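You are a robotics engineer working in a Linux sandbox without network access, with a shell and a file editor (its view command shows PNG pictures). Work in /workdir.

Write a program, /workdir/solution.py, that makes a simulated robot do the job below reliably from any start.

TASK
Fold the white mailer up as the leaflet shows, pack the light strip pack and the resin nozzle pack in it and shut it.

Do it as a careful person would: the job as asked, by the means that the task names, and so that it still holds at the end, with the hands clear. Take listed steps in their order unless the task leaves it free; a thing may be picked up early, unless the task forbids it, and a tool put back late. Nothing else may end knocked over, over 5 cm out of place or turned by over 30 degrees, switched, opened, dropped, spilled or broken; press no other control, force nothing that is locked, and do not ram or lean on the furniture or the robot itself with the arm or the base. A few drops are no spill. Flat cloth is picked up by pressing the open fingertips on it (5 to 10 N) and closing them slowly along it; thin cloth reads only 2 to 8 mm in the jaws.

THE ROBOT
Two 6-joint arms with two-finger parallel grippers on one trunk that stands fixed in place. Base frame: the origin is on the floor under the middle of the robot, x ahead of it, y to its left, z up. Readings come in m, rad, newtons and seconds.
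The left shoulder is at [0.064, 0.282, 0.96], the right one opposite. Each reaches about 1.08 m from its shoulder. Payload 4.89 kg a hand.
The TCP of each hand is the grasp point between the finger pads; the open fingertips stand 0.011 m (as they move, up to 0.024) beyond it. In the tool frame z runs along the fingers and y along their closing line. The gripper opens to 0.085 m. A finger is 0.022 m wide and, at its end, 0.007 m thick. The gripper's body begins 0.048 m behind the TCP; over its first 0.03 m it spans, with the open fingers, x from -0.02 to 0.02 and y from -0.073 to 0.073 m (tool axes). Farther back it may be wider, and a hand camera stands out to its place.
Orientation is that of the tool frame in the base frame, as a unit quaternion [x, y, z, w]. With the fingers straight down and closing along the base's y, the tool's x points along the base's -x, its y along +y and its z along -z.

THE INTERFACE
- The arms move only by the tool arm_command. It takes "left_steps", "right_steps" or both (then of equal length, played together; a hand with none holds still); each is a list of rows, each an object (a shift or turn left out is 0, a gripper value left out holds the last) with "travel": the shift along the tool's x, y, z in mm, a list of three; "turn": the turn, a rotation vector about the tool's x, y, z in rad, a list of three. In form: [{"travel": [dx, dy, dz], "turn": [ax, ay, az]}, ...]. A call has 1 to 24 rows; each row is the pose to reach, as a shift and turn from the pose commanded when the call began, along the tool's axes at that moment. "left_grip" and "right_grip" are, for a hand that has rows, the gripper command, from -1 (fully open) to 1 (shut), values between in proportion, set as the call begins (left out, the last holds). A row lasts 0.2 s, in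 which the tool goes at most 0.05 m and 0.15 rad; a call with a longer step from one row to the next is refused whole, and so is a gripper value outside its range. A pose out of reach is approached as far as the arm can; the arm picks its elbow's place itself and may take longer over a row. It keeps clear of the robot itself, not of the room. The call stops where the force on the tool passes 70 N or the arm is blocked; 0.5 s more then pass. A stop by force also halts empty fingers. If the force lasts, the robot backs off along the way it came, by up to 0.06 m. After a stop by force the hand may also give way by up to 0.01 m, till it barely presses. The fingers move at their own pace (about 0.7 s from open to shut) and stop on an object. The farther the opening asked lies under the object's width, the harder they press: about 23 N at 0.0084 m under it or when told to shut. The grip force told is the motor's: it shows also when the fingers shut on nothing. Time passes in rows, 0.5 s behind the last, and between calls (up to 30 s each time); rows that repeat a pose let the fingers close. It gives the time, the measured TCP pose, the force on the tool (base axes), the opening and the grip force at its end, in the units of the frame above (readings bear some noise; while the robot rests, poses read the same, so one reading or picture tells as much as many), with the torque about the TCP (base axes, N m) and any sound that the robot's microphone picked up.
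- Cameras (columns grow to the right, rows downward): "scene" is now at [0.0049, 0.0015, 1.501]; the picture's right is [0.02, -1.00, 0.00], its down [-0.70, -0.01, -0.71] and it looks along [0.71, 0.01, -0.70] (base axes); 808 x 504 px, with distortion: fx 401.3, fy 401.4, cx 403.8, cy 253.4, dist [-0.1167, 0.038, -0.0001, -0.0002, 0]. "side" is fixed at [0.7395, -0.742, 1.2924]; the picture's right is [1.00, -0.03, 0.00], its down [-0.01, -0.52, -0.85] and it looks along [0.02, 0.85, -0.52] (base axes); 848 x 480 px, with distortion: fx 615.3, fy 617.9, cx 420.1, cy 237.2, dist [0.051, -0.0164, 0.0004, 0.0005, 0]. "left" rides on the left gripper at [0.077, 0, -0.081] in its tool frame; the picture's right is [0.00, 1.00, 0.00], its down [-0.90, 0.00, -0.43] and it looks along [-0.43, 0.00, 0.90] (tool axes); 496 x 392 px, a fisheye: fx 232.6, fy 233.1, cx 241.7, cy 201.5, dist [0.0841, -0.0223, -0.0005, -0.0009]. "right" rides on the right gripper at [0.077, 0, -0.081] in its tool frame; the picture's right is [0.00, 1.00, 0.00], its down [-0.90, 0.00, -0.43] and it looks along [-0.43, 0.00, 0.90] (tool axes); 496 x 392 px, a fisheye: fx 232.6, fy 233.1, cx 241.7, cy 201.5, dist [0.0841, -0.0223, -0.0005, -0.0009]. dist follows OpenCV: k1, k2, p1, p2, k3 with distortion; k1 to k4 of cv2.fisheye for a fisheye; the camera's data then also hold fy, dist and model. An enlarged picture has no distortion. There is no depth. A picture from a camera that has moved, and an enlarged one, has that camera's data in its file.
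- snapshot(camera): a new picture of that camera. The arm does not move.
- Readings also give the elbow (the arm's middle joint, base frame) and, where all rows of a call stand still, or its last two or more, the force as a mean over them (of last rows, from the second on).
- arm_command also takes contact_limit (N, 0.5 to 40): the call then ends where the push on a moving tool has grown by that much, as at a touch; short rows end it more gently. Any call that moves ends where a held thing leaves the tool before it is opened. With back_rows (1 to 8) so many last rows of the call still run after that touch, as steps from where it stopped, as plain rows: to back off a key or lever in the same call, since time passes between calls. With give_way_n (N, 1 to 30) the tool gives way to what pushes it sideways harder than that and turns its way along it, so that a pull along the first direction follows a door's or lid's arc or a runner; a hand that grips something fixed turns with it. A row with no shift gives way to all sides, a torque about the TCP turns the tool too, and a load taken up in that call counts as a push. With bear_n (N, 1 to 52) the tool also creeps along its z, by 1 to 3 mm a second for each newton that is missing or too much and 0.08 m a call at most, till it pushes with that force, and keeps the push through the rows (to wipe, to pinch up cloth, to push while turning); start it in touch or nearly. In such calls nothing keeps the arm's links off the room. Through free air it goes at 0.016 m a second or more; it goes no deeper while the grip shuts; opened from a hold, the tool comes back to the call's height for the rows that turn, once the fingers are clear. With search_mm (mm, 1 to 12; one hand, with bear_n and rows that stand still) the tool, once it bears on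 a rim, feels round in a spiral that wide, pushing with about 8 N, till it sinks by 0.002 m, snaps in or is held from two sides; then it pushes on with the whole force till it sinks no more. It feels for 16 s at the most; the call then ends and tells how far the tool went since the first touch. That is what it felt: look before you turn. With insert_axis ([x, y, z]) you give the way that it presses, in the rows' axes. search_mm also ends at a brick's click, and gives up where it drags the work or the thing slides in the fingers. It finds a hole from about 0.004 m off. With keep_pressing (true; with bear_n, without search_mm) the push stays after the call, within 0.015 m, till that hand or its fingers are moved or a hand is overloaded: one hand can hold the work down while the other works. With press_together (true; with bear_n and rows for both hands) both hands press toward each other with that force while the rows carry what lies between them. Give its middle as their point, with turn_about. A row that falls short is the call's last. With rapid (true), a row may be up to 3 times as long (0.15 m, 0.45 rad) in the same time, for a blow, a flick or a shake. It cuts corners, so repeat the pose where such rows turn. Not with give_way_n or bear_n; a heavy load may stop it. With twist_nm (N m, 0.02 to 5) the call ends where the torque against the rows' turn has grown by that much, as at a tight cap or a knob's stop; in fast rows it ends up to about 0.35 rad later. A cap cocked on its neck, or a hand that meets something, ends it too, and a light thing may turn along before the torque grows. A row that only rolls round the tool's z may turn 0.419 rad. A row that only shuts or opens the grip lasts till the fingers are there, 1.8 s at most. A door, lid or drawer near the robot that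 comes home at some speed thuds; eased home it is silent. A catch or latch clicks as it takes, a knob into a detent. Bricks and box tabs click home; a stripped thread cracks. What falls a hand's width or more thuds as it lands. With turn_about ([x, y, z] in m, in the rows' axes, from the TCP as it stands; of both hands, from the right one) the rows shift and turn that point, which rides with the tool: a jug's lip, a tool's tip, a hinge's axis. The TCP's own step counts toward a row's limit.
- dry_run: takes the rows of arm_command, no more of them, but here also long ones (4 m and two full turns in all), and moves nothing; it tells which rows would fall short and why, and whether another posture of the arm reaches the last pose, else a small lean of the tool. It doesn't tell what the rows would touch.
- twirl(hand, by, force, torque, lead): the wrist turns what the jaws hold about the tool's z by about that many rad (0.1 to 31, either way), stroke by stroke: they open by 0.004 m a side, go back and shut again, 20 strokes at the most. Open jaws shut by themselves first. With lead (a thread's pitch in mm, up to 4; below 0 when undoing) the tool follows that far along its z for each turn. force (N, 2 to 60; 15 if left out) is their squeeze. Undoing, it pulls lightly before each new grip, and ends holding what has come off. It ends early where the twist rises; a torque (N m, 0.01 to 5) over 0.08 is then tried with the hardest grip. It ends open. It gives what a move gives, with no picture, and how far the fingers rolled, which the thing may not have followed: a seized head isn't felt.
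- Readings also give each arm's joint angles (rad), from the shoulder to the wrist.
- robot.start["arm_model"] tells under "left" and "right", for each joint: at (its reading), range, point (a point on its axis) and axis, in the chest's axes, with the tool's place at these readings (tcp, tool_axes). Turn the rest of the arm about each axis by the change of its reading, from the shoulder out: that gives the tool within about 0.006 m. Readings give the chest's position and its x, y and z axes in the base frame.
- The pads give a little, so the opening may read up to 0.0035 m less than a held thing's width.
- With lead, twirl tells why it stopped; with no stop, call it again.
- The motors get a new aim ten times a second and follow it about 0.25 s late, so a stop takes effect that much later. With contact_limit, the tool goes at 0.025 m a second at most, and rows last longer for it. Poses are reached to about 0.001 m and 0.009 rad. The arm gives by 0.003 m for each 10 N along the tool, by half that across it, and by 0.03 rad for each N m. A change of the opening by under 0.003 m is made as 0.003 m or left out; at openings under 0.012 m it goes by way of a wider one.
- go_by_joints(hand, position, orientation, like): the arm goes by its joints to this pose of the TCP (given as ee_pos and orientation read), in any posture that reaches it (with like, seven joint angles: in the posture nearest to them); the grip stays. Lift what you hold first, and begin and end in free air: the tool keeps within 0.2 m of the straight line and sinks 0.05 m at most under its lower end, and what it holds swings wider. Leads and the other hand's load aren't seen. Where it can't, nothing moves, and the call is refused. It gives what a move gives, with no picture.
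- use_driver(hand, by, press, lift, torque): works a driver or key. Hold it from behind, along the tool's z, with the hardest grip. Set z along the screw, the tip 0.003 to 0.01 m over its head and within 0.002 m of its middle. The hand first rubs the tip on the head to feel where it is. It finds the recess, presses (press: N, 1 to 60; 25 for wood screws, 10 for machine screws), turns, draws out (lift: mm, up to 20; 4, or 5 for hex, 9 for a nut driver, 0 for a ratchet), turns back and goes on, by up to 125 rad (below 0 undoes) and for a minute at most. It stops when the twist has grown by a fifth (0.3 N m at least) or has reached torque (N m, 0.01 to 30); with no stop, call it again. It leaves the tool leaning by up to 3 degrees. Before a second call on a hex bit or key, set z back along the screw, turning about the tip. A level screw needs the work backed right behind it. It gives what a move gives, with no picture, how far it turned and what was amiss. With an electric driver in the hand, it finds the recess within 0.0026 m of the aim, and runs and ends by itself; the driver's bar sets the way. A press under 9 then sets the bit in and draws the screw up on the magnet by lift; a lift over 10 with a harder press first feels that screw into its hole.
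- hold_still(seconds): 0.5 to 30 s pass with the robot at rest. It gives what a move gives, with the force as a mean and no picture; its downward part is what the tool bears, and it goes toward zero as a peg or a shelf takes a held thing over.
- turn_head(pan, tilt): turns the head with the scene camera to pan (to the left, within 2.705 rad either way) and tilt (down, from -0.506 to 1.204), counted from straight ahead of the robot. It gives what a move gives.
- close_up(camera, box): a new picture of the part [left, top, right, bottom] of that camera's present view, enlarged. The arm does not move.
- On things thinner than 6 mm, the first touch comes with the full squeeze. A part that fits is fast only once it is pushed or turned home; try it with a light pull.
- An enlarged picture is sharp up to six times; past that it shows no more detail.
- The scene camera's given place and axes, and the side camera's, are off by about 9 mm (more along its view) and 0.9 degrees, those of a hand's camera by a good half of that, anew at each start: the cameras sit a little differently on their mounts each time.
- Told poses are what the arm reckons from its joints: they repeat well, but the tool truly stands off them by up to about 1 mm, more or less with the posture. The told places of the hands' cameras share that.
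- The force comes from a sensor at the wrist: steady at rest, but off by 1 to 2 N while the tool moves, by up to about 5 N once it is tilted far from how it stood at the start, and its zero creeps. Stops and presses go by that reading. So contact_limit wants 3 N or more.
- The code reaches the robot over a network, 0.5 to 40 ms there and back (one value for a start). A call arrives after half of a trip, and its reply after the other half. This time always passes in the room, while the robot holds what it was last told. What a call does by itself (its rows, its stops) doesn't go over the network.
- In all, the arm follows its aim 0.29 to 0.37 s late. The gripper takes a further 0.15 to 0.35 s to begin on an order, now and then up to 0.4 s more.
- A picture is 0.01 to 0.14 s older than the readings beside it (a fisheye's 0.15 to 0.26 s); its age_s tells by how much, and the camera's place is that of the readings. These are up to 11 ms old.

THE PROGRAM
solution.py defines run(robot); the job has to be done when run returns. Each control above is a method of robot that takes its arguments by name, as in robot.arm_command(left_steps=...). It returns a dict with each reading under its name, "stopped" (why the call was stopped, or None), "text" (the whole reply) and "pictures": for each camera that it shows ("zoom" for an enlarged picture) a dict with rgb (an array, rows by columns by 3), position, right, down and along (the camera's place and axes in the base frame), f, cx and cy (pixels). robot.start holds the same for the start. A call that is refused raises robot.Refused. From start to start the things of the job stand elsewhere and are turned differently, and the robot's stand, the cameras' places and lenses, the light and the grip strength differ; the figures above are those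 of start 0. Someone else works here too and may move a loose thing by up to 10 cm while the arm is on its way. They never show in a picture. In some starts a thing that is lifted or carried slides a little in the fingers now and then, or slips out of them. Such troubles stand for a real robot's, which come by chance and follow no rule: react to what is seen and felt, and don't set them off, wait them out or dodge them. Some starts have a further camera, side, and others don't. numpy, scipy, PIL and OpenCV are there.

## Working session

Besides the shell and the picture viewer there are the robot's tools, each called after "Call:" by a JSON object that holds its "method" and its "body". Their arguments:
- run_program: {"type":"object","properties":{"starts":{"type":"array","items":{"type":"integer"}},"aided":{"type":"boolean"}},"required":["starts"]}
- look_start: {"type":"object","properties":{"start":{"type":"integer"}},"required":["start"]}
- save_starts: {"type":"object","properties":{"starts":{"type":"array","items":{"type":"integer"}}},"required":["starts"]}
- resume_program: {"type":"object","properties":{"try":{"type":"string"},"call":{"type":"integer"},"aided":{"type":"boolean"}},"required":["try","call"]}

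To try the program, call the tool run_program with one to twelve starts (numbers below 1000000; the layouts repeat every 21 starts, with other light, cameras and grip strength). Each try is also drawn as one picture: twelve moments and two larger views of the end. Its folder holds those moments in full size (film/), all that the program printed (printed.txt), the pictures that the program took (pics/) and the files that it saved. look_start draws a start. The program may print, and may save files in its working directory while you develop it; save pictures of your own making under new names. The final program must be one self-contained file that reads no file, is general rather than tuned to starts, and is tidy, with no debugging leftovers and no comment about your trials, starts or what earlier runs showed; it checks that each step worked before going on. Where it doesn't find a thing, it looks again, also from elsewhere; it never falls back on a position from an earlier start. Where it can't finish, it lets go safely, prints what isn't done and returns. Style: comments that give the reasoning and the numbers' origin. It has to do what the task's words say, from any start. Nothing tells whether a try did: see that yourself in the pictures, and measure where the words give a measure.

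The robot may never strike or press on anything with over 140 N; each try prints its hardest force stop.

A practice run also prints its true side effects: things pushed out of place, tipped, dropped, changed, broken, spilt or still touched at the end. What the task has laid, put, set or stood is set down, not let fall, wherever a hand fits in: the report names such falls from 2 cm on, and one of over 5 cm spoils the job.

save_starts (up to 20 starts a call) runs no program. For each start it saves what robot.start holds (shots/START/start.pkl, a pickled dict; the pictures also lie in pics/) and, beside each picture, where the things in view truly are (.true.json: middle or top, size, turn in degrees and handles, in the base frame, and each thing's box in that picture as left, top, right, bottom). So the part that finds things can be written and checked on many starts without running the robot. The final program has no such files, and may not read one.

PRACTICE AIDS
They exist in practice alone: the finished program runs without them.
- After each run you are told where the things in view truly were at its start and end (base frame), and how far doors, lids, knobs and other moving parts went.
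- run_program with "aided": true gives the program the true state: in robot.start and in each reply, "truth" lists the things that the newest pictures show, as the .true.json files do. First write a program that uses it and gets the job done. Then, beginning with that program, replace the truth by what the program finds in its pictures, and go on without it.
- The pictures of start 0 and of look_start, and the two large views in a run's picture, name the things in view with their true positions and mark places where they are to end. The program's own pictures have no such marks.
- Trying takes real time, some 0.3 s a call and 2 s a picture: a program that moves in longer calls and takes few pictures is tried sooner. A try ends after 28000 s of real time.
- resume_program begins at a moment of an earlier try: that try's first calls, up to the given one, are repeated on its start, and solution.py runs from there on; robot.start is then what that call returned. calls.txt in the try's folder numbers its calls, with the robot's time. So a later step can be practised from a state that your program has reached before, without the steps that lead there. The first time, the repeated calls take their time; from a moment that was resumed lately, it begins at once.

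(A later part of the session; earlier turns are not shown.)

```bash
cd /workdir; sed -n 331,560p src/c_bench.py
```

```text
            self.shift(goal)
        raise Trouble("the mailer does not follow the hand")

    # ---- shifting the mailer

    def shift(self, goal):
        """One move toward this place, or of a pack that is in the way."""
        if self.folds["back"] > 60:
            ends = [np.r_[frame.point(-54 * V), self.box.yaw + wrap(frame.yaw - self.box.yaw)] for frame in (self.box, goal)]
            if not self.clear_packs([frame_at(row, -54 * V) for row in np.linspace(*ends, 20)]):
                self.slide(goal)
            return
        ways = self.ways_to(goal)
        if self.clear_packs([frame_at(row, self.grip_point()) for row in np.vstack(ways)]):
            return
        # How far a wide turn came out has to be seen before the mailer goes near the edge.
        self.drag(np.vstack(ways[:2] if abs(wrap(goal.yaw - self.box.yaw)) > 10 else ways))

    def handier(self, room):
        """The leading hand, unless it is cramped and the other is less so."""
        return max((self.lead, -self.lead), key=lambda side: min(room(side), 10))

    def slide(self, goal):
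        """The standing front wall is a handle: pinched by its middle, the box goes just where the hand goes."""
        c, s = cos_sin(self.folds["front"])
        axes = attitude(back=self.folds["front"] - 90, spin=90)
        grip, above = (tips_at((0, -54 - height * c, 1.4 + height * s), axes) for height in (30, 95))
        side = self.handier(lambda side: min(self.arm_room(frame, [Stage(side, [grip, above], None)])
                                             for frame in (self.box, goal)))
        self.approach(side, above, 30, 120)
        self.feel_to(side, grip, 8)
        self.pinch(side, "front wall")
        self.box = goal
        self.go(side, grip, step=12, still=2)
        self.go(side, opening=30, still=4)
        self.go(side, above, shifted(above, (120, 0, 50)), step=25)
        self.park(side)

    def grip_point(self):
        return BLANK_MIDDLE if self.flat() else BASE_HOLD.point[1] * V

    def ways_to(self, goal):
        """Three ways, as rows of x, y, z (of the grip point) and yaw: to where it can turn, the turn, and the rest.

        On the spot, the table holds the wide card against turning better than two fingertips turn it.
        Once the card slides, little of that friction is left: so it is turned while it goes in circles.
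        """
        def line(a, b):
            return np.linspace(a, b, 2 + int(np.linalg.norm((b - a)[:2]) / 20))

        table, swing = self.table, wrap(goal.yaw - self.box.yaw)
        start = np.r_[self.box.point(self.grip_point()), self.box.yaw]
        end = goal.point(self.grip_point())
        pivot = start.copy()
        if self.flat() and (abs(swing) > 10 or abs(goal.local(start[:3])[0]) > 30):
            # Here the blank is off the mat, the table carries it all round, and the leaflet's foot is out of its way.
            point = table.point((min(table.front + 185, table.back - 280), table.local(end)[1], 0))
            beyond = max(np.linalg.norm(from_shoulder(self.lead, point)) - 905, 0)
            pivot[:3] = point - 1.2 * beyond * table.axes[:, 0]
        circles = int(np.ceil((abs(swing) - 0.7) / 12))
        turning = [pivot]
        for t in np.linspace(0, 1, 12 * circles + 1)[1:]:
            c, s = cos_sin(135 + 360 * circles * t)
            turning.append(pivot + np.r_[table.axes @ (14 + 20 * c, -14 + 20 * s, 0), swing * t])
        return line(start, pivot), np.array(turning), line(turning[-1], np.r_[end, turning[-1][3]])

    def drag(self, way):
        """Slides the mailer under two fingertips: rubber grips the card better than the card grips the table."""
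        # The wrist has room for 84 degrees of the card's turn, half on each side of straight ahead.
        way = way[np.abs(way[:, 3] - way[0, 3]) <= 84]
        # The pads creep: the card follows by 94 % of the way and two thirds of the turn. The arm gives by 2 mm.
        hand_way = way[0] + (way - way[0]) * [1.06, 1.06, 1, 1.5]
        hand_way[-1, :2] += 2 * unit(way[-1, :2] - way[-2, :2])
        frames = [frame_at(row, self.grip_point()) for row in hand_way]

        def hold(side):
            if not self.flat():
                return BASE_HOLD
            ahead = bearing(side, hand_way[:, :3].mean(0)) - 90 - (hand_way[0, 3] + hand_way[-1, 3]) / 2
            return Hold(BLANK_MIDDLE + CARD * Z, turn(Z, side * wrap(ahead)) @ attitude(back=-15), 85)

        side = self.handier(lambda side: min(self.arm_room(frame, [Stage(side, [held(hold(side))], None)])
                                             for frame in frames))
        if self.flat():
            self.hold(side, hold(side), 14, height=110)
        else:
            self.press_base(side, 14)
        pose = self.here(side)
        self.bear(side, 14, *[self.box.local_pose(frame.pose(pose, side), side) for frame in frames], step=13, still=3)
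        self.box = frame_at(way[-1], self.grip_point())
        self.let_go(side, (0, 0, 70))
        self.park(side)

    # ---- handling the packs

    def find_pack(self, name):
        """The pack's frame, v along it. The head looks first, then the hand from above."""
        table, height = self.table, self.box.origin[2]
        for misfit, pack in find_packs(self.eyes.zoom(table.corners), name, self.eyes.greys["scene"], height):
            if misfit < 3 and table.inside(pack.origin) > -40:
                return pack
        places = [self.loose[name].origin] if name in self.loose else []
        for place in places + [table.point((table.front + ahead, table.right + 170, 0)) for ahead in (100, 280)]:
            self.travel(self.lead, self.over(self.lead, place, 180), 85, height=260)
            pack = self.pack_under_hand(name, height)
            if pack and table.inside(pack.origin) > -40:
                return pack
        raise Trouble(f"the {name} is not to be seen")

    def pack_under_hand(self, name, height):
        side = self.lead
        self.go(side, still=1)
        camera = self.eyes.shot(HAND[side])
        # Near the pack, the fingers shine in its colour.
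        for y in np.outer((1, -1), self.hands.opening(side) / 2 + np.array([-4, 14])):
            paint_block(camera, camera.picture["rgb"], self.hands.pose(side), (-14, 14), y, (-20, 24), (0, 0, 0))
        found = find_packs(camera, name, self.eyes.greys[HAND[side]], height)
        self.pack_seen(camera, name, height, found)  #dev
        return found[0][1] if found and found[0][0] < 3 else None

    def over_pack(self, pack, z):
        """The pose with the fingertips z above the pack's underside.

        The hand leans 15 degrees along the pack, as it must in the box to clear the lid. An upright
        hand reaches 900 mm, and 4.7 mm more for each degree that it leans: far off it leans sideways, too.
        """
        side = self.lead
        outward = from_shoulder(side, pack.origin)
        across, along, _ = unit(outward) @ pack.axes
        lacking = np.linalg.norm(outward) - 875 - 4.7 * 15 * along
        out = -side * np.sign(across) * np.clip(lacking / 4.7 / max(abs(across), 0.3), 0, 10)
        return self.box.local_pose(pack.pose(tips_at((0, 3, z), attitude(out=out, back=-15), 48), side), side)

    def pick(self, name, pack):
        side = self.lead
        yaw = bearing(side, pack.origin) - 90
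        pack = Frame(pack.origin, yaw + wrap(pack.yaw - yaw, 180))
        # The hand's own pictures are the more exact, and show whether the pack is still there on the way down.
        heights, clear = [65, 30], 110 if self.flat() else 260
        for _ in range(8):
            aimed = pack
            self.travel(side, self.over_pack(aimed, heights[0]), 66, height=clear)
            pack = self.pack_under_hand(name, aimed.origin[2])
            if pack is None:
                raise Trouble(f"the {name} is not where it was")
            pack = Frame(pack.origin, aimed.yaw + wrap(pack.yaw - aimed.yaw, 180))
            heights, clear = (heights[1:], 0) if pack.near(aimed, 12, 10) else ([65, 30], 110)
            if not heights:
                break
        else:
            raise Trouble(f"the {name} does not stay in its place")
        self.go(side, self.over_pack(pack, 25), step=15)
        lowest = self.over_pack(pack, 9)
        if self.go(side, lowest, step=4, contact_limit=7) or self.short_of(side, lowest) > 3:
            raise Trouble(f"the fingers find no room beside the {name}")
        # Each millimetre adds 2 to 6 N. 4 N carry the carton, a full squeeze crushes it. The jaws make
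        # no steps under 3 mm, so they open in between.
        for opening in range(46, 39, -1):
            self.go(side, opening=opening, still=6)
            self.log('grip %.1f %.1f' % (self.hands.opening(side), self.hands.read(side, 'grip_force')), side)  #dev
            if self.hands.read(side, "grip_force") > 3.8:
                break
            self.go(side, opening=52, still=4)
        else:
            raise Trouble(f"the {name} is not in the jaws")
        self.hands.carrying = True
        self.carry(self.here(side, (0, 0, 24)), step=8)

    def carry(self, *poses, step=20):
        self.go(self.lead, *poses, step=step)
        if self.hands.read(self.lead, "grip_force") < 1:
            raise Trouble("the pack has slipped out of the jaws")

    def set_down(self):
        """Lowers the pack till it stands on something, and lets go. A touch high up has to be felt twice."""
        side = self.lead
        point, axes = self.here(side)
        lowest = np.r_[point[:2], 6 + tip_depth(48) * -axes[2, 2]], axes
        for _ in range(2):
            if not self.go(side, lowest, step=4, contact_limit=5) or self.here(side)[0][2] < lowest[0][2] + 8:
                break
        self.hands.carrying = False
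        self.go(side, opening=54, still=4)
        self.go(side, (np.r_[point[:2], 110], axes), step=12)

    def clear_packs(self, way):
        """Moves a pack aside that lies in the mailer's way, or where the hands will work. True if it did."""
        if self.flat():
            self.loose = {name: self.find_pack(name) for name in PACKS}
        table, goal = self.table, way[-1]
        edges = Mailer(Frame(0 * Z, 0), self.folds).edge_points(0 * EDGE_PANEL)[EDGE_CUT] * (1, 1, 0)
        now, swept = cKDTree(way[0].point(edges)), cKDTree(np.vstack([frame.point(edges) for frame in way]))

        def room(pack):
            """The flat side flaps end at u = 213 mm, and a hand that leans outward needs 25 mm more."""
            rim = pack.point(np.vstack([PACK[::2], PACK[::2] * [1, 0, 0]]))
            # A pack that the mailer only leaves behind may lie as close as it likes.
            needed = min(20, now.query(rim)[0].min() - 2)
            return min(swept.query(rim)[0].min() - needed, (np.abs(goal.local(rim)) - (238, 200, np.inf)).max(1).min())

        in_way = [name for name, pack in self.loose.items() if room(pack) < 0]
        if not in_way:
            return False
        spots = [table.place(x, y) for x in np.arange(table.front + 60, table.back - 60, 10)
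                 for y in np.arange(table.right + 42, table.left - 388, 10)]
        spots = [spot for spot in spots if np.linalg.norm(from_shoulder(self.lead, spot.origin)) < 900
                 and room(spot) > 10 and swept.query(spot.point(PACK[::2]))[0].min() > 30]
        for name in sorted(in_way, key=lambda name: table.local(self.loose[name].origin)[1]):
            free = [spot for spot in spots
                    if not any(spot.near(pack, 110, 360) for other, pack in self.loose.items() if other != name)]
            if free:
                pack = self.loose[name]
                spot = min(free, key=lambda spot: np.linalg.norm(spot.origin - pack.origin) - 3 * min(room(spot), 20))
                if not self.flat():
                    # A box that has to be shifted this far will need the table's whole front part.
                    spot = max(free, key=lambda spot: (min(table.local(spot.origin)[0], table.back - 110), -spot.origin @ table.axes[:, 1]))
                self.pick(name, pack if self.flat() else self.find_pack(name))
                self.carry(self.over_pack(spot, 33))
                self.set_down()
                self.loose[name] = spot
                self.park(self.lead)
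                return True
        raise Trouble(f"there is no free place for the {in_way[0]}")


def frame_at(row, point):
    """The frame whose `point` lies at a row's x, y and z, turned by the row's yaw."""
    return Frame(row[:3] - turn(Z, row[3]) @ point, row[3])
```

```bash
cd /workdir; sed -n 1,320p src/d_job.py
```

```text
# ------------------------------------------------------------------------------------------------
# The ways of the fingertips. Places follow from the mailer's shape above: the end walls stand at
# v = -54 and 54, the ears hinge at u = 84.8, the side walls at 88.2, the rim is 60.6 high, and the
# upright lid's tuck flap hinges at 164.9. The hands lean so that linkage and camera clear the card,
# the table's edge and the other hand.

LID_HINGE = np.array([0, 54, 60.6])
ENDS = {"back": 1, "front": -1}
LOW = attitude(out=30, back=-35)

# Where there is a choice, the later holds lean farther, for an arm that is short of reach or of room.
BACK_HOLD = Hold((40, 90, CARD), attitude(out=10, spin=90), 24)
FLAP_HOLDS = (Hold((182, 12, CARD), attitude(out=5, spin=90), 50), Hold((182, 12, CARD), attitude(out=28, spin=90), 50),
              Hold((178, -5, CARD), attitude(back=-25), 40))
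FLOOR_HOLDS = Hold((46, -3, CARD), attitude(out=11, spin=90), 24), Hold((12, 22, CARD), attitude(back=-25), 40)
WALL_HOLD = Hold((91, -3, 62), attitude(out=32, spin=90), 70)
TUCK_HOLDS = (Hold((20, 54, 183), attitude(back=-5, spin=90), 0),
              Hold((40, 54, 183), attitude(out=25, back=-5, spin=90), 0))
# Leaning 38 degrees, the palm meets the 62 mm high wall before the fingertips meet the base.
LOCK_HOLD = Hold((84.7, 18, 8), attitude(back=-38), 12)
EAR_TIPS = Hold((86, 8, 22), attitude(back=-33), 0)
# The hand's lean (out, back) under the flat side flap, and at the upright one.
FLAP_LEANS = ((30, -35), (30, -35)), ((-10, -35), (20, -25))
# In the box, the hand leans 15 degrees to clear the lid.
IN_BOX = attitude(back=-15)
WHOLE_BOX = list(product((-80, 80), (-46, 46), [0]))


def under_edge(u, edge, axes=LOW):
    """Two poses that bring the shut fingers under card that overhangs the table up to v = edge."""
    return [touching(np.array([u, edge + v, -24]), Z, axes) for v in (-20, 12)]


def under_base(angle):
    """Under the flat front wall, with the base turned up about the back wall's crease."""
    c, s = cos_sin(angle)
    return touching(np.array([35, 54 - 152 * c, 1.4 + 152 * s]), s * V + c * Z, LOW)


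def on_front(angle):
    c, s = cos_sin(angle)
    return touching(np.array([35, -54 - 45 * c, 1.4 + 45 * s]), s * V + c * Z,
                    attitude(out=30, back=np.interp(angle, (30, 130), (-35, -15))))


def on_back(angle, u=50):
    """The fingers start under the lid's far end, where the gap is widest, and slide down toward the wall."""
    c, s = cos_sin(angle)
    radius = np.interp(angle, (45, 85, 130), (180, 145, 70))
    return touching(np.array([u, 54 + radius * c, 1.4 + radius * s]), -s * V + c * Z,
                    attitude(out=np.interp(angle, (110, 145), (58, 35)),
                             back=np.interp(angle, (30, 70, 100), (-10, 22, 10))))


def on_ear(end, angle):
    c, s = cos_sin(angle)
    radius = np.interp(angle, (70, 110), (42, 36))
    if end < 0:
        axes = attitude(out=np.interp(angle, (0, 90, 140), (15, 25, 20)),
                        back=np.interp(angle, (0, 90, 140), (-15, -5, 5)))
    else:
        axes = attitude(out=np.interp(angle, (40, 90, 140), (45, 32, 20)),
                        back=np.interp(angle, (0, 40, 90, 140), (12, 8, -7, -17)))
    point, axes = touching(np.array([84.8 + radius * c, end * (54 - radius * s), 10]), -s * U - end * c * V, axes)
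    # A push high up would fold the wall instead of the ear: the fingertip runs 3 mm over the card.
    lowest = (point + axes @ [0, 0, tip_depth(0)] + fingertip(0) @ axes.T)[:, 2].min()
    return point + Z * (CARD + 3.2 - lowest), axes


def under_flap(lean, angle):
    """Under the part of the side flap that overhangs the table."""
    c, s = cos_sin(angle)
    (out, last_out), (back, last_back) = zip(*lean)
    return touching(np.array([88.2 + 90 * c, np.interp(angle, (20, 60), (-38, -25)), 1.4 + 90 * s]), -s * U + c * Z,
                    attitude(np.interp(angle, (20, 93), (out, last_out)), np.interp(angle, (50, 93), (back, last_back))))


def on_flap(angle):
    """The inboard finger of the open hand rolls the flap up and over; the other comes to stand outside it.

    `angle` counts on from the outer wall's 90 degrees through both top creases.
    """
    outer, roll = min(angle, 90), max(angle - 90, 0)
    place = np.array([88.2, 10, 1.4])
    for length, slope in ((58.9, outer), (7, outer + roll / 2),
                          (np.interp(roll, (0, 90, 120, 135), (36, 30, 35, 44)), outer + roll)):
        c, s = cos_sin(slope)
        place = place + length * np.array([c, 0, s])
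    out = np.interp(angle, (40, 90, 135, 180, 210, 225), (55, 50, 40, 25, 15, 8))
    return touching(place, -s * U + c * Z, attitude(out=out, back=-38), 40)


def inside_lid(angle):
    """On the lid's inner face, `angle` up from lying flat behind the box."""
    c, s = cos_sin(angle)
    return touching(LID_HINGE + [50, 85 * c, 85 * s], s * V - c * Z, attitude(out=25, back=-25))


def on_wing(angle):
    c, s = cos_sin(angle)
    axes = turn(Z, np.interp(angle, (0, 90, 150), (15, -15, -45))) @ attitude(out=65)
    return touching(np.array([77.1 + 36 * c, 54 - 36 * s, 118]), -s * U - c * V, axes)


def on_lid(pose, angle):
    """A pose written for the upright lid, carried along as the lid closes by `angle`."""
    swing = turn(U, angle)
    return LID_HINGE + swing @ (pose[0] - LID_HINGE), swing @ pose[1]


def tuck_bent(top, angle):
    """The pinching hand tips forward about the crease; the lid leans back 20 degrees to keep the wrist clear."""
    swing = turn(U, angle)
    return on_lid(tips_at((20, 54, 164.9) + swing @ (18 * Z), swing @ TUCK_HOLDS[0].axes), -20 * angle / top)


def on_tuck(lid, tuck, lean, radius=34):
    """The front finger of the hand, open by 34 mm, on the tuck flap's outer face."""
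    c, s = cos_sin(lid + tuck)
    hinge = LID_HINGE + turn(U, lid) @ (104.3 * Z)
    return touching(hinge + radius * np.array([0, -s, c]), np.array([0, -c, -s]), attitude(back=lean, spin=90), 34)


def astride(lid):
    """One fingertip on the tuck flap and one on the lid: the corner between them cannot open.

    Held at 114 degrees, the flap passes inside the front wall.
    """
    point, axes = on_tuck(lid, 114, min(0, 38 - lid), 30)
    outside, along_tuck = turn(U, lid) @ V, turn(U, lid + 114) @ Z
    rear = point + axes @ [0, -17, tip_depth(34)]
    gap = (rear - LID_HINGE) @ outside - CARD / 2
    return point - along_tuck * gap / (along_tuck @ outside), axes


def on_top(angle, lean):
    """The rear finger on the lid, 73 mm from its hinge, and the front one 34 mm nearer the edge."""
    rear = LID_HINGE + turn(U, angle) @ [0, CARD / 2, 73.4]
    return tips_at(rear, attitude(back=lean, spin=90), 34, -17)


# ------------------------------------------------------------------------------------------------
# The job

# A crease of this card springs back by about 60 degrees from the farthest that it was bent (by
# half, if that was less than 120), and by less when it is held there for ten seconds.
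SPRING_BACK = 60


class Job(Bench):
    def __init__(self, robot):
        super().__init__(robot)
        self.clicks_before = {}

    def fold(self, crease, bend, top, least, limit):
        """Bends a crease to `top` degrees, and on toward `limit` if it then rests at under `least`."""
        for _ in range(3):
            if self.folds[crease] >= least:
                return
            self.expect({crease: max(top - SPRING_BACK, top / 2)})
            bend(top)
            self.look()
            top = min(top + least + 4 - self.folds[crease], limit)
        if self.folds[crease] < least - 5:
            raise Trouble(f"the {crease} does not stay folded")

    def reach_under(self, side, poses):
        self.travel(side, poses[0], 0)
        self.go(side, poses[1], step=15)

    # ---- leaflet, picture 1: the blank lies flat, the lid away from the robot

    def lay_out(self):
        self.park(*HAND)
        if self.table is None:
            self.find_blank()
            self.calibrate()
            self.table = Table(self.eyes.shot("scene"), self.box)
        self.end_wall_station()
        # The folding happens here and near here, so this is where the cameras have to be exact.
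        self.calibrate()

    # ---- picture 2: front and back wall

    def end_wall_station(self):
        """Brings the front wall over the table's edge. Tells which hand folds the back wall, and the other's hold."""
        under, back = under_edge(35, -113), [on_back(16, 120), *map(on_back, (16, 45, 70, 100, 150))]
        choices = list(product((self.lead, -self.lead), FLAP_HOLDS))
        ways = [[Stage(-side, under + [under_base(40), under_base(75)], BACK_HOLD),
                 Stage(-side, under + [on_front(70), on_front(150), held(hold)], BASE_HOLD),
                 Stage(side, back, hold)] for side, hold in choices]
        self.survey()
        return choices[self.station(ways, skew=2.6 if self.folds["front"] < 75 else None)]

    def end_walls(self):
        side, hold = self.end_wall_station()
        if self.folds["back"] < 22 and self.folds["front"] < 20:
            self.crease_back(-side)
        if self.folds["back"] < 60:
            self.press_base(side, 28)
            self.fold("front", partial(self.front_wall, -side), 146, 80, 153)
            self.hold(-side, hold, 30)
            self.let_go(side, (0, 0, 60), (100, 0, 100))
        else:
            self.hold(-side, hold, 30)
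        self.look()
        # Past 151 degrees the lid would strike the front wall.
        self.fold("back", partial(self.back_wall, side), 145, 80, 151)
        self.let_go(-side, (30, 0, 100))

    def crease_back(self, side):
        """No finger gets under the lid while it lies flat. So the back wall is held down and the overhanging
        front is lifted by 75 degrees: laid down again, the blank keeps its lid 30 degrees up."""
        self.hold(-side, BACK_HOLD, 20)
        self.reach_under(side, under_edge(35, -113))
        self.expect({"back": 31})
        self.go(side, *map(under_base, np.linspace(0, 75, 12)), step=12, still=5)
        self.log('base up', side)  #dev
        self.go(side, *map(under_base, np.linspace(75, 20, 6)), step=20)
        self.go(side, self.here(side, (0, -45, 0)))
        self.go(side, self.here(side, (120, 0, 60)))
        self.let_go(-side, (0, 0, 140))

    def front_wall(self, side, top):
        self.reach_under(side, under_edge(35, -113))
        self.go(side, *map(on_front, np.linspace(0, 130, 14)), step=8, still=2)
        self.overbend(side, on_front, -1, top)
        self.go(side, self.here(side, (20, -30, 30)), self.here(side, (150, -30, 100)))

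    def back_wall(self, side, top):
        self.travel(side, on_back(16, 120), 0)
        self.go(side, on_back(16), step=20)
        self.go(side, *map(on_back, np.linspace(16, 130, 20)), step=12, still=2)
        self.overbend(side, on_back, 1, top)
        self.go(side, self.here(side, (130, 0, 20)))

    def overbend(self, side, push, end, top):
        """Bends a wall on from 130 degrees until the fingertip, as measured, holds it at `top`.

        From 130 degrees on the ears meet the flaps and push back, and the arm gives under that load.
        """
        asked = 130
        for _ in range(5):
            point, axes = self.box.local_pose(self.hands.pose(side), side)
            corners = point + axes @ [0, 0, tip_depth(0)] + fingertip(0) @ axes.T
            outward, up = end * corners[:, 1] - 54, corners[:, 2] - 1.4
            reached = np.degrees(np.arctan2(up, outward) + 1.4 / np.hypot(up, outward)).max()
            if reached > top - 0.7 or np.linalg.norm(self.hands.force(side)) > 30:
                break
            way = np.linspace(asked, asked + (top - reached) * 1.2, 4)
            self.go(side, *map(push, way[1:]), step=3, still=3)
            asked = way[-1]
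        self.log('over %.1f %.1f' % (asked, reached), side)  #dev
        self.hands.wait(12)
        self.go(side, *map(push, np.linspace(asked, 70, 14)), step=15)

    # ---- picture 3: the four ears

    def ear(self, side, end):
        def bend(top):
            # Overbending the wall leaves its ears up to 25 degrees bent back; the fingers come down behind that.
            self.swing(side, push, -48, top, (50, 0, 30), 130)
            self.hands.wait(5)
            self.go(side, *map(push, np.linspace(top, 60, 8)), step=8)
            self.go(side, self.here(side, (60, 0, 50)))

        push = partial(on_ear, ENDS[end])
        poses = [shifted(push(-48), (50, 0, 95)), shifted(push(-48), (50, 0, 30)), *map(push, (-48, 45, 150))]
        self.hold(-side, FLAP_HOLDS[self.station([[Stage(side, poses, hold)] for hold in FLAP_HOLDS])], 30)
        # From 65 degrees on, the rising side wall pushes an ear the rest of the way.
        self.fold(f"{HAND[side]} {end} ear", bend, 150, 65, 165)
        self.let_go(-side, (30, 0, 100))

    def swing(self, side, push, start, top, offset, height):
        """Comes in by way of `offset`, and takes a small flap round from behind `start` degrees to `top`."""
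        self.travel(side, shifted(push(start), offset), 0, height)
        self.go(side, push(start), step=20)
        self.go(side, *map(push, np.linspace(start, 90, 10)), step=6)
        self.go(side, *map(push, np.linspace(90, top, 6)), step=5, still=3)

    # ---- pictures 4 and 5: the side walls go up, roll in over the ears and lock in the base

    def locked(self, side):
        """The tabs cannot be seen in their slots, but they click as they go home."""
        return self.hands.clicks > self.clicks_before.get(side, np.inf)

    def raise_side(self, side):
        """At 43 degrees there is room for the open hand between the flap and the table."""
        def lift(top):
            push = partial(under_flap, lean)
            self.reach_under(side, under_edge(178, -50, push(0)[1]))
            self.go(side, *map(push, np.linspace(0, 50, 6)), step=10)
            self.go(side, *map(push, np.linspace(50, top, 6)), step=6, still=10)
            self.log('side up', side)  #dev
            self.go(side, *map(push, np.linspace(top, 33, 6)), step=15)
            self.go(side, self.here(side, (40, -50, 0)))

        choices = list(zip(FLAP_LEANS, FLOOR_HOLDS)) + list(product(FLAP_LEANS, [WALL_HOLD] * self.locked(-side)))
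        ways = [[Stage(side, [*under_edge(178, -50, attitude(*lean[0])), under_flap(lean, 60), under_flap(lean, 96),
                              shifted(under_flap(lean, 33), (40, -50, 0))], hold)] for lean, hold in choices]
        # The finger goes under the flap at u = 178, where each degree of skew takes 3 mm of the overhang.
        lean, hold = choices[self.station(ways, skew=1.5)]
        self.hold(-side, hold, 24)
        self.fold(f"{HAND[side]} wall", lift, 93, 43, 100)
        self.let_go(-side, (0, 0, 60), (130, -20, 110))

    def side_wall(self, side):
        wall, top, inner, *ears = (f"{HAND[side]} {name}" for name in ("wall", "top", "inner", "front ear", "back ear"))
        if not self.locked(side):
            self.survey()
            if self.folds[wall] < 38:
                self.raise_side(side)
            holds = [FLOOR_HOLDS[0]] + [WALL_HOLD] * self.locked(-side)
            roll = [shifted(on_flap(39), (30, 0, 15)), *map(on_flap, (39, 90, 135, 180, 225)), held(LOCK_HOLD)]
            helping = Stage(-side, [held(EAR_TIPS), inside_lid(108), inside_lid(53)], LOCK_HOLD)
            ways = [[Stage(side, roll, hold), helping] for hold in holds]
            self.hold(-side, holds[self.station(ways, carried=[85 * U, -85 * U])], 24)
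            self.expect(dict.fromkeys((wall, top, inner), 50))
```

```bash
cd /workdir; sed -n 321,580p src/d_job.py
```

```text
            self.roll_side(side)
            self.lock(side)
        if self.locked(side):
            self.folds.update(dict.fromkeys((top, inner, *ears), 90))
            self.unsure -= {top, inner}
            self.expect({wall: 90, "front": 88, "back": 86})
            self.survey()
        if not self.locked(side) or self.folds[wall] < 80:
            raise Trouble(f"the {wall} has not locked")

    def roll_side(self, side):
        self.travel(side, shifted(on_flap(39), (30, 0, 15)), 40, height=170)
        self.go(side, on_flap(39), step=20)
        self.go(side, *map(on_flap, np.r_[np.linspace(39, 90, 5), np.linspace(90, 225, 13)]), step=7, still=2)
        self.fine('rolled', side)  #dev

    def lock(self, side):
        """The jaws draw the inner wall upright, and the palm presses the top strip till the tabs click."""
        self.clicks_before[side] = self.hands.clicks
        axes = LOCK_HOLD.axes
        # The inner finger keeps its place behind the card while the hand moves to the wall's middle, u = 84.7.
        self.go(side, tips_at((69.6, 18, 20), axes, 40), step=4, still=2)
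        self.go(side, tips_at((79, 18, 19), axes, 22), opening=22, step=3, still=2)
        self.go(side, held(LOCK_HOLD, 14), opening=12, step=3, still=4)
        self.go(side, self.here(side, (0, 0, -15)), step=2, contact_limit=6)
        self.fine('touch', side)  #dev
        self.clamp(side)
        self.bear(side, 25, still=14, keep_pressing=True)
        self.fine('bear', side)  #dev
        self.let_go(-side, (0, 0, 60), (130, -20, 110))
        if not self.locked(side) and not self.locked(-side):
            self.square_walls(-side)
        for force in (32, 40, 46):
            if not self.locked(side):
                self.bear(side, 5, opening=13, still=8)
                self.clamp(side)
                self.bear(side, force, still=20, keep_pressing=True)
                self.fine('bear', side)  #dev
            if not self.locked(side):
                # Tabs that were drawn too far spring back across their slots.
                self.bear(side, force, opening=13, still=20, keep_pressing=True)
                self.fine('open', side)  #dev
        if self.locked(side) and self.folds["lid"] > -5:
            self.lid_back(-side)
        self.unclamp(side)

    def clamp(self, side):
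        """The tabs stand over their slots once the jaws read under 10 mm. A harder grip would only brake the press."""
        asked = 8.7
        for _ in range(4):
            self.go(side, opening=asked, still=7)
            if self.locked(side) or self.hands.opening(side) < 10:
                return
            asked -= self.hands.opening(side) - 9.2

    def square_walls(self, side):
        """End walls that lean outward lift their ears' tips, and these keep the top strip from going down.
        The free hand pinches the two tips on its own side and brings them down: that squares both walls."""
        self.travel(side, tips_at(EAR_TIPS.point + 3 * U, EAR_TIPS.axes, 36), 36, height=130)
        self.go(side, held(EAR_TIPS), opening=0, step=2, still=5)
        self.go(side, self.here(side, (0, 0, -17)), step=1, contact_limit=12)
        self.fine('ears down', -side)  #dev
        self.unclamp(side)
        self.fine('ears off', -side)  #dev

    def unclamp(self, side):
        self.open_jaws(side, 36)
        self.let_go(side)
        point = np.r_[self.here(side)[0][:2], 130]
        self.go(side, (point, IN_BOX), (point + [110, 0, 20], IN_BOX), step=25)

    def lid_back(self, side):
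        """Bends the lid till it rests 10 degrees back, clear of the other flap and of the hands over the box."""
        self.travel(side, inside_lid(108), 0, height=170)
        self.expect({"lid": -10})
        self.go(side, *map(inside_lid, np.linspace(108, 53, 7)), step=10, still=10)
        self.log('lid back', side)  #dev
        self.go(side, inside_lid(85), inside_lid(108), shifted(inside_lid(108), (120, -30, 20)))

    # ---- the packs go in side by side

    def packed(self, name):
        """Whether the head sees the pack's colour through the box's mouth; a pack inside fills a tenth of it."""
        mouth = self.box.point([(-76, -50, 61), (76, -50, 61), (76, 50, 61), (-76, 50, 61)])
        camera = self.eyes.zoom(mouth)
        inside = np.zeros(camera.picture["rgb"].shape[:2], "u1")
        cv2.fillConvexPoly(inside, camera.project(mouth).astype("i4"), 1)
        share = (coloured(camera, name, self.eyes.greys["scene"]) & inside).sum() / inside.sum()
        note('  share', name, round(share, 3))  #dev
        return share > 0.04

    def pack_in(self, name):
        side = self.lead
        # The packs lie on the table's right part: they come in over the box's right wall.
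        stops = [tips_at((side * u, -8, z), IN_BOX, 48) for u, z in ((235, 34), (175, 34), (175, 88))]
        self.station([[Stage(side, stops + [tips_at((u, 5, 9), IN_BOX) for u in (-24, 19)], None)]],
                     carried=WHOLE_BOX + [(235, -8, 0)])
        if not self.packed(name):
            second = any(self.packed(other) for other in PACKS if other != name)
            if second:
                self.nudge()
            self.pick(name, self.find_pack(name))
            point, axes = self.here(side)
            # Low over the table, so that a slip does no harm: round the lid's wing, and up only beside the wall.
            self.carry((np.array([side * max(side * point[0], 235), *point[1:]]), axes), *stops[:2])
            self.pack_under_hand(name, self.box.origin[2] + 25)  #dev
            self.look()
            # The linkage is 122 mm wide at the rim's height, the mouth 160: the hand has 20 mm to either side.
            u = -20 if second else 19
            self.carry(self.here(side, (0, 0, 54)), tips_at((u, -8, 88), IN_BOX, 48), tips_at((u, 3, 84), IN_BOX, 48))
            self.feel_to(side, tips_at((u, 5, 42), IN_BOX, 48), 6)
            self.set_down()
            self.pack_under_hand(name, self.box.origin[2] + CARD)  #dev
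            self.go(side, tips_at((235, -8, 110), IN_BOX))
            self.survey()
            if not self.packed(name):
                raise Trouble(f"the {name} is not in the box")
        self.loose.pop(name, None)

    def nudge(self):
        """The open hand fits only into the middle of the box, so the first pack is pushed aside.

        It ends at u = 70, short of where the lid's wing comes down.
        """
        side = self.lead
        self.approach(side, tips_at((-24, -5, 80), IN_BOX), 0, 120)
        if not self.go(side, tips_at((-24, 5, 32), IN_BOX), tips_at((-24, 5, 9), IN_BOX), step=4, contact_limit=5):
            self.go(side, tips_at((10, 5, 9), IN_BOX), step=4, still=2, contact_limit=8)
        self.go(side, self.here(side, (-4, 0, 3)), self.here(side, (-4, 0, 80)), step=15)
        self.go(side, tips_at((235, -8, 110), IN_BOX))
        self.park(side)

    # ---- picture 6: the lid's wings and its tuck flap

    def hold_tuck(self, side, hold):
        """Pinches the tuck flap, stands the lid upright and presses it on the back wall: that holds lid and box."""
        lid = self.folds["back"] + self.folds["lid"] - 90
        way = [(on_lid(held(hold), angle)[0], hold.axes) for angle in np.linspace(lid, 0, 4)]
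        self.approach(side, shifted(way[0], (0, 6, 45)), 70, way[0][0][2] + 45)
        self.feel_to(side, way[0], 6)
        self.pinch(side, "tuck flap")
        self.expect({"lid": -2, "tuck": 4})
        self.go(side, *way, step=8)
        self.bear(side, 12, still=6, keep_pressing=True)
        self.look()

    def wings(self, side):
        def bend(top):
            self.swing(side, on_wing, -40, top, (60, 10, 20), 170)
            self.hands.wait(10)
            self.go(side, *map(on_wing, np.linspace(top, 65, 8)), step=8)
            self.go(side, self.here(side, (70, -10, 20)))

        ways = [[Stage(side, [*map(on_wing, (-40, 0, 90, 160))], hold)] for hold in TUCK_HOLDS]
        self.hold_tuck(-side, TUCK_HOLDS[self.station(ways)])
        # A wing that rests at under 80 degrees would come down on the side wall.
        self.fold(f"{HAND[side]} wing", bend, 152, 80, 165)
        self.open_jaws(-side, 50)
        self.let_go(-side, (0, 0, 25), (170, -60, 35))
        self.expect({"lid": -5, "tuck": 0})

    def bend_tuck(self, side, top):
        pose = partial(tuck_bent, top)
        self.hold_tuck(side, TUCK_HOLDS[0])
        self.hands.aim[side] = self.hands.pose(side)
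        self.expect({"lid": -9, "tuck": top / 2})
        self.go(side, *map(pose, np.linspace(0, top, 12)), step=15)
        self.log('tuck bent', side)  #dev
        self.hands.wait(10)
        self.go(side, *map(pose, np.linspace(top, top - 55, 6)), step=15)
        self.open_jaws(side, 24)
        point, axes = self.here(side)
        self.go(side, (point - 50 * axes[:, 2], axes), step=15)
        self.go(side, self.here(side, (150, 0, 20)))

    # ---- picture 7: shut

    def close(self):
        side = self.lead
        if self.folds["lid"] < 45:
            poses = [(on_lid(held(TUCK_HOLDS[0]), -15)[0], TUCK_HOLDS[0].axes), tuck_bent(100, 50), tuck_bent(100, 100),
                     on_tuck(-8, 15, -8), *map(astride, (8, 38, 68)), on_top(93, 5)]
            sides = side, -side
            side = sides[self.station([[Stage(side, poses, WALL_HOLD)] for side in sides], carried=WHOLE_BOX)]
            self.hold(-side, WALL_HOLD, 25, height=130)
            # Half a right angle is enough for a fingertip to take the tuck flap from above.
            self.fold("tuck", partial(self.bend_tuck, side), 102, 35, 108)
            self.tuck_in(side)
            self.let_go(-side, (50, 0, 60))
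        else:
            self.look()
            self.travel(side, on_top(50, 0), 34)
            self.go(side, on_top(72, 0), on_top(86, 5), step=5)
        # The lid comes to lie on the ears and the front wall at 92 degrees. Held there, its crease sets.
        self.go(side, on_top(93, 5), step=2, contact_limit=15, still=2)
        self.log('lid home', side)  #dev
        self.hands.wait(10)
        self.go(side, self.here(side, (0, 0, 25)), step=5)
        self.go(side, self.here(side, (0, 0, 80)))
        self.park(*HAND)
        self.hands.wait(10)
        self.look()
        if not self.lid_is_down():
            raise Trouble("the lid is not shut")

    def tuck_in(self, side):
        way = [on_tuck(*row) for row in np.linspace((-8, 15, -8), (8, 114, 0), 10)]
        self.travel(side, way[0], 34, height=240)
        self.expect({"lid": 0, "tuck": 55})
        self.go(side, *way, step=6)
        self.go(side, *map(astride, np.linspace(8, 68, 13)), step=6, still=2)
        self.log('lid 68', side)  #dev
        # At 68 degrees the flap's edge is 10 mm below the rim. The front finger lifts off, the rear one goes on.
        self.go(side, *[on_top(*pair) for pair in np.linspace((68, -30), (72, 0), 5)], step=5, still=2)
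        self.go(side, *[on_top(*pair) for pair in np.linspace((72, 0), (86, 5), 4)], step=5, still=2)
        self.folds.update({"lid": 90, "tuck": 90})
        self.unsure.clear()

    def lid_is_down(self):
        """A lid that stands 4 degrees open shows the shaded tuck flap where its own front strip should be."""
        strips = self.box.point([[(u, v, 62) for u in range(-60, 61, 10)] for v in (0, -45)])
        camera = self.eyes.zoom(np.vstack(strips))
        middle, front = np.median(camera.whiteness(camera.project(strips)), axis=1)
        note('  lid', middle, front)  #dev
        return front > 0.88 * middle and not any(map(self.packed, PACKS))

    def steps(self):
        def both(name, step, first):
            return [(name.format(HAND[side]), partial(step, side)) for side in (first, -first)]

        return [("lay the blank at the table's edge", self.lay_out),
                ("fold the front and back walls", self.end_walls),
                *[(f"fold the {HAND[side]} {end} ear", partial(self.ear, side, end)) for side in HAND for end in ENDS],
                *both("fold and lock the {} wall", self.side_wall, -self.lead),
                *[(f"pack the {name}", partial(self.pack_in, name)) for name in PACKS],
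                *both("fold the lid's {} wing", self.wings, RIGHT),
                ("shut the lid", self.close)]


def run(robot):
    """Each step begins by looking and skips what is done, so after a trouble it is simply tried again."""
    job = Job(robot)
    steps, troubles = job.steps(), 0
    steps = job.resumed(steps)  #dev
    while steps:
        name, step = steps[0]
        try:
            job.begins(name)  #dev
            step()
            steps, troubles = steps[1:], 0
        except Trouble as trouble:
            troubles += 1
            print(f"While trying to {name}: {trouble}.")
            job.troubled()  #dev
            job.withdraw()
            if troubles > 3:
                print("Not done:", "; ".join(name for name, _ in steps))
                return
    print("The mailer is folded, packed and shut.")
```

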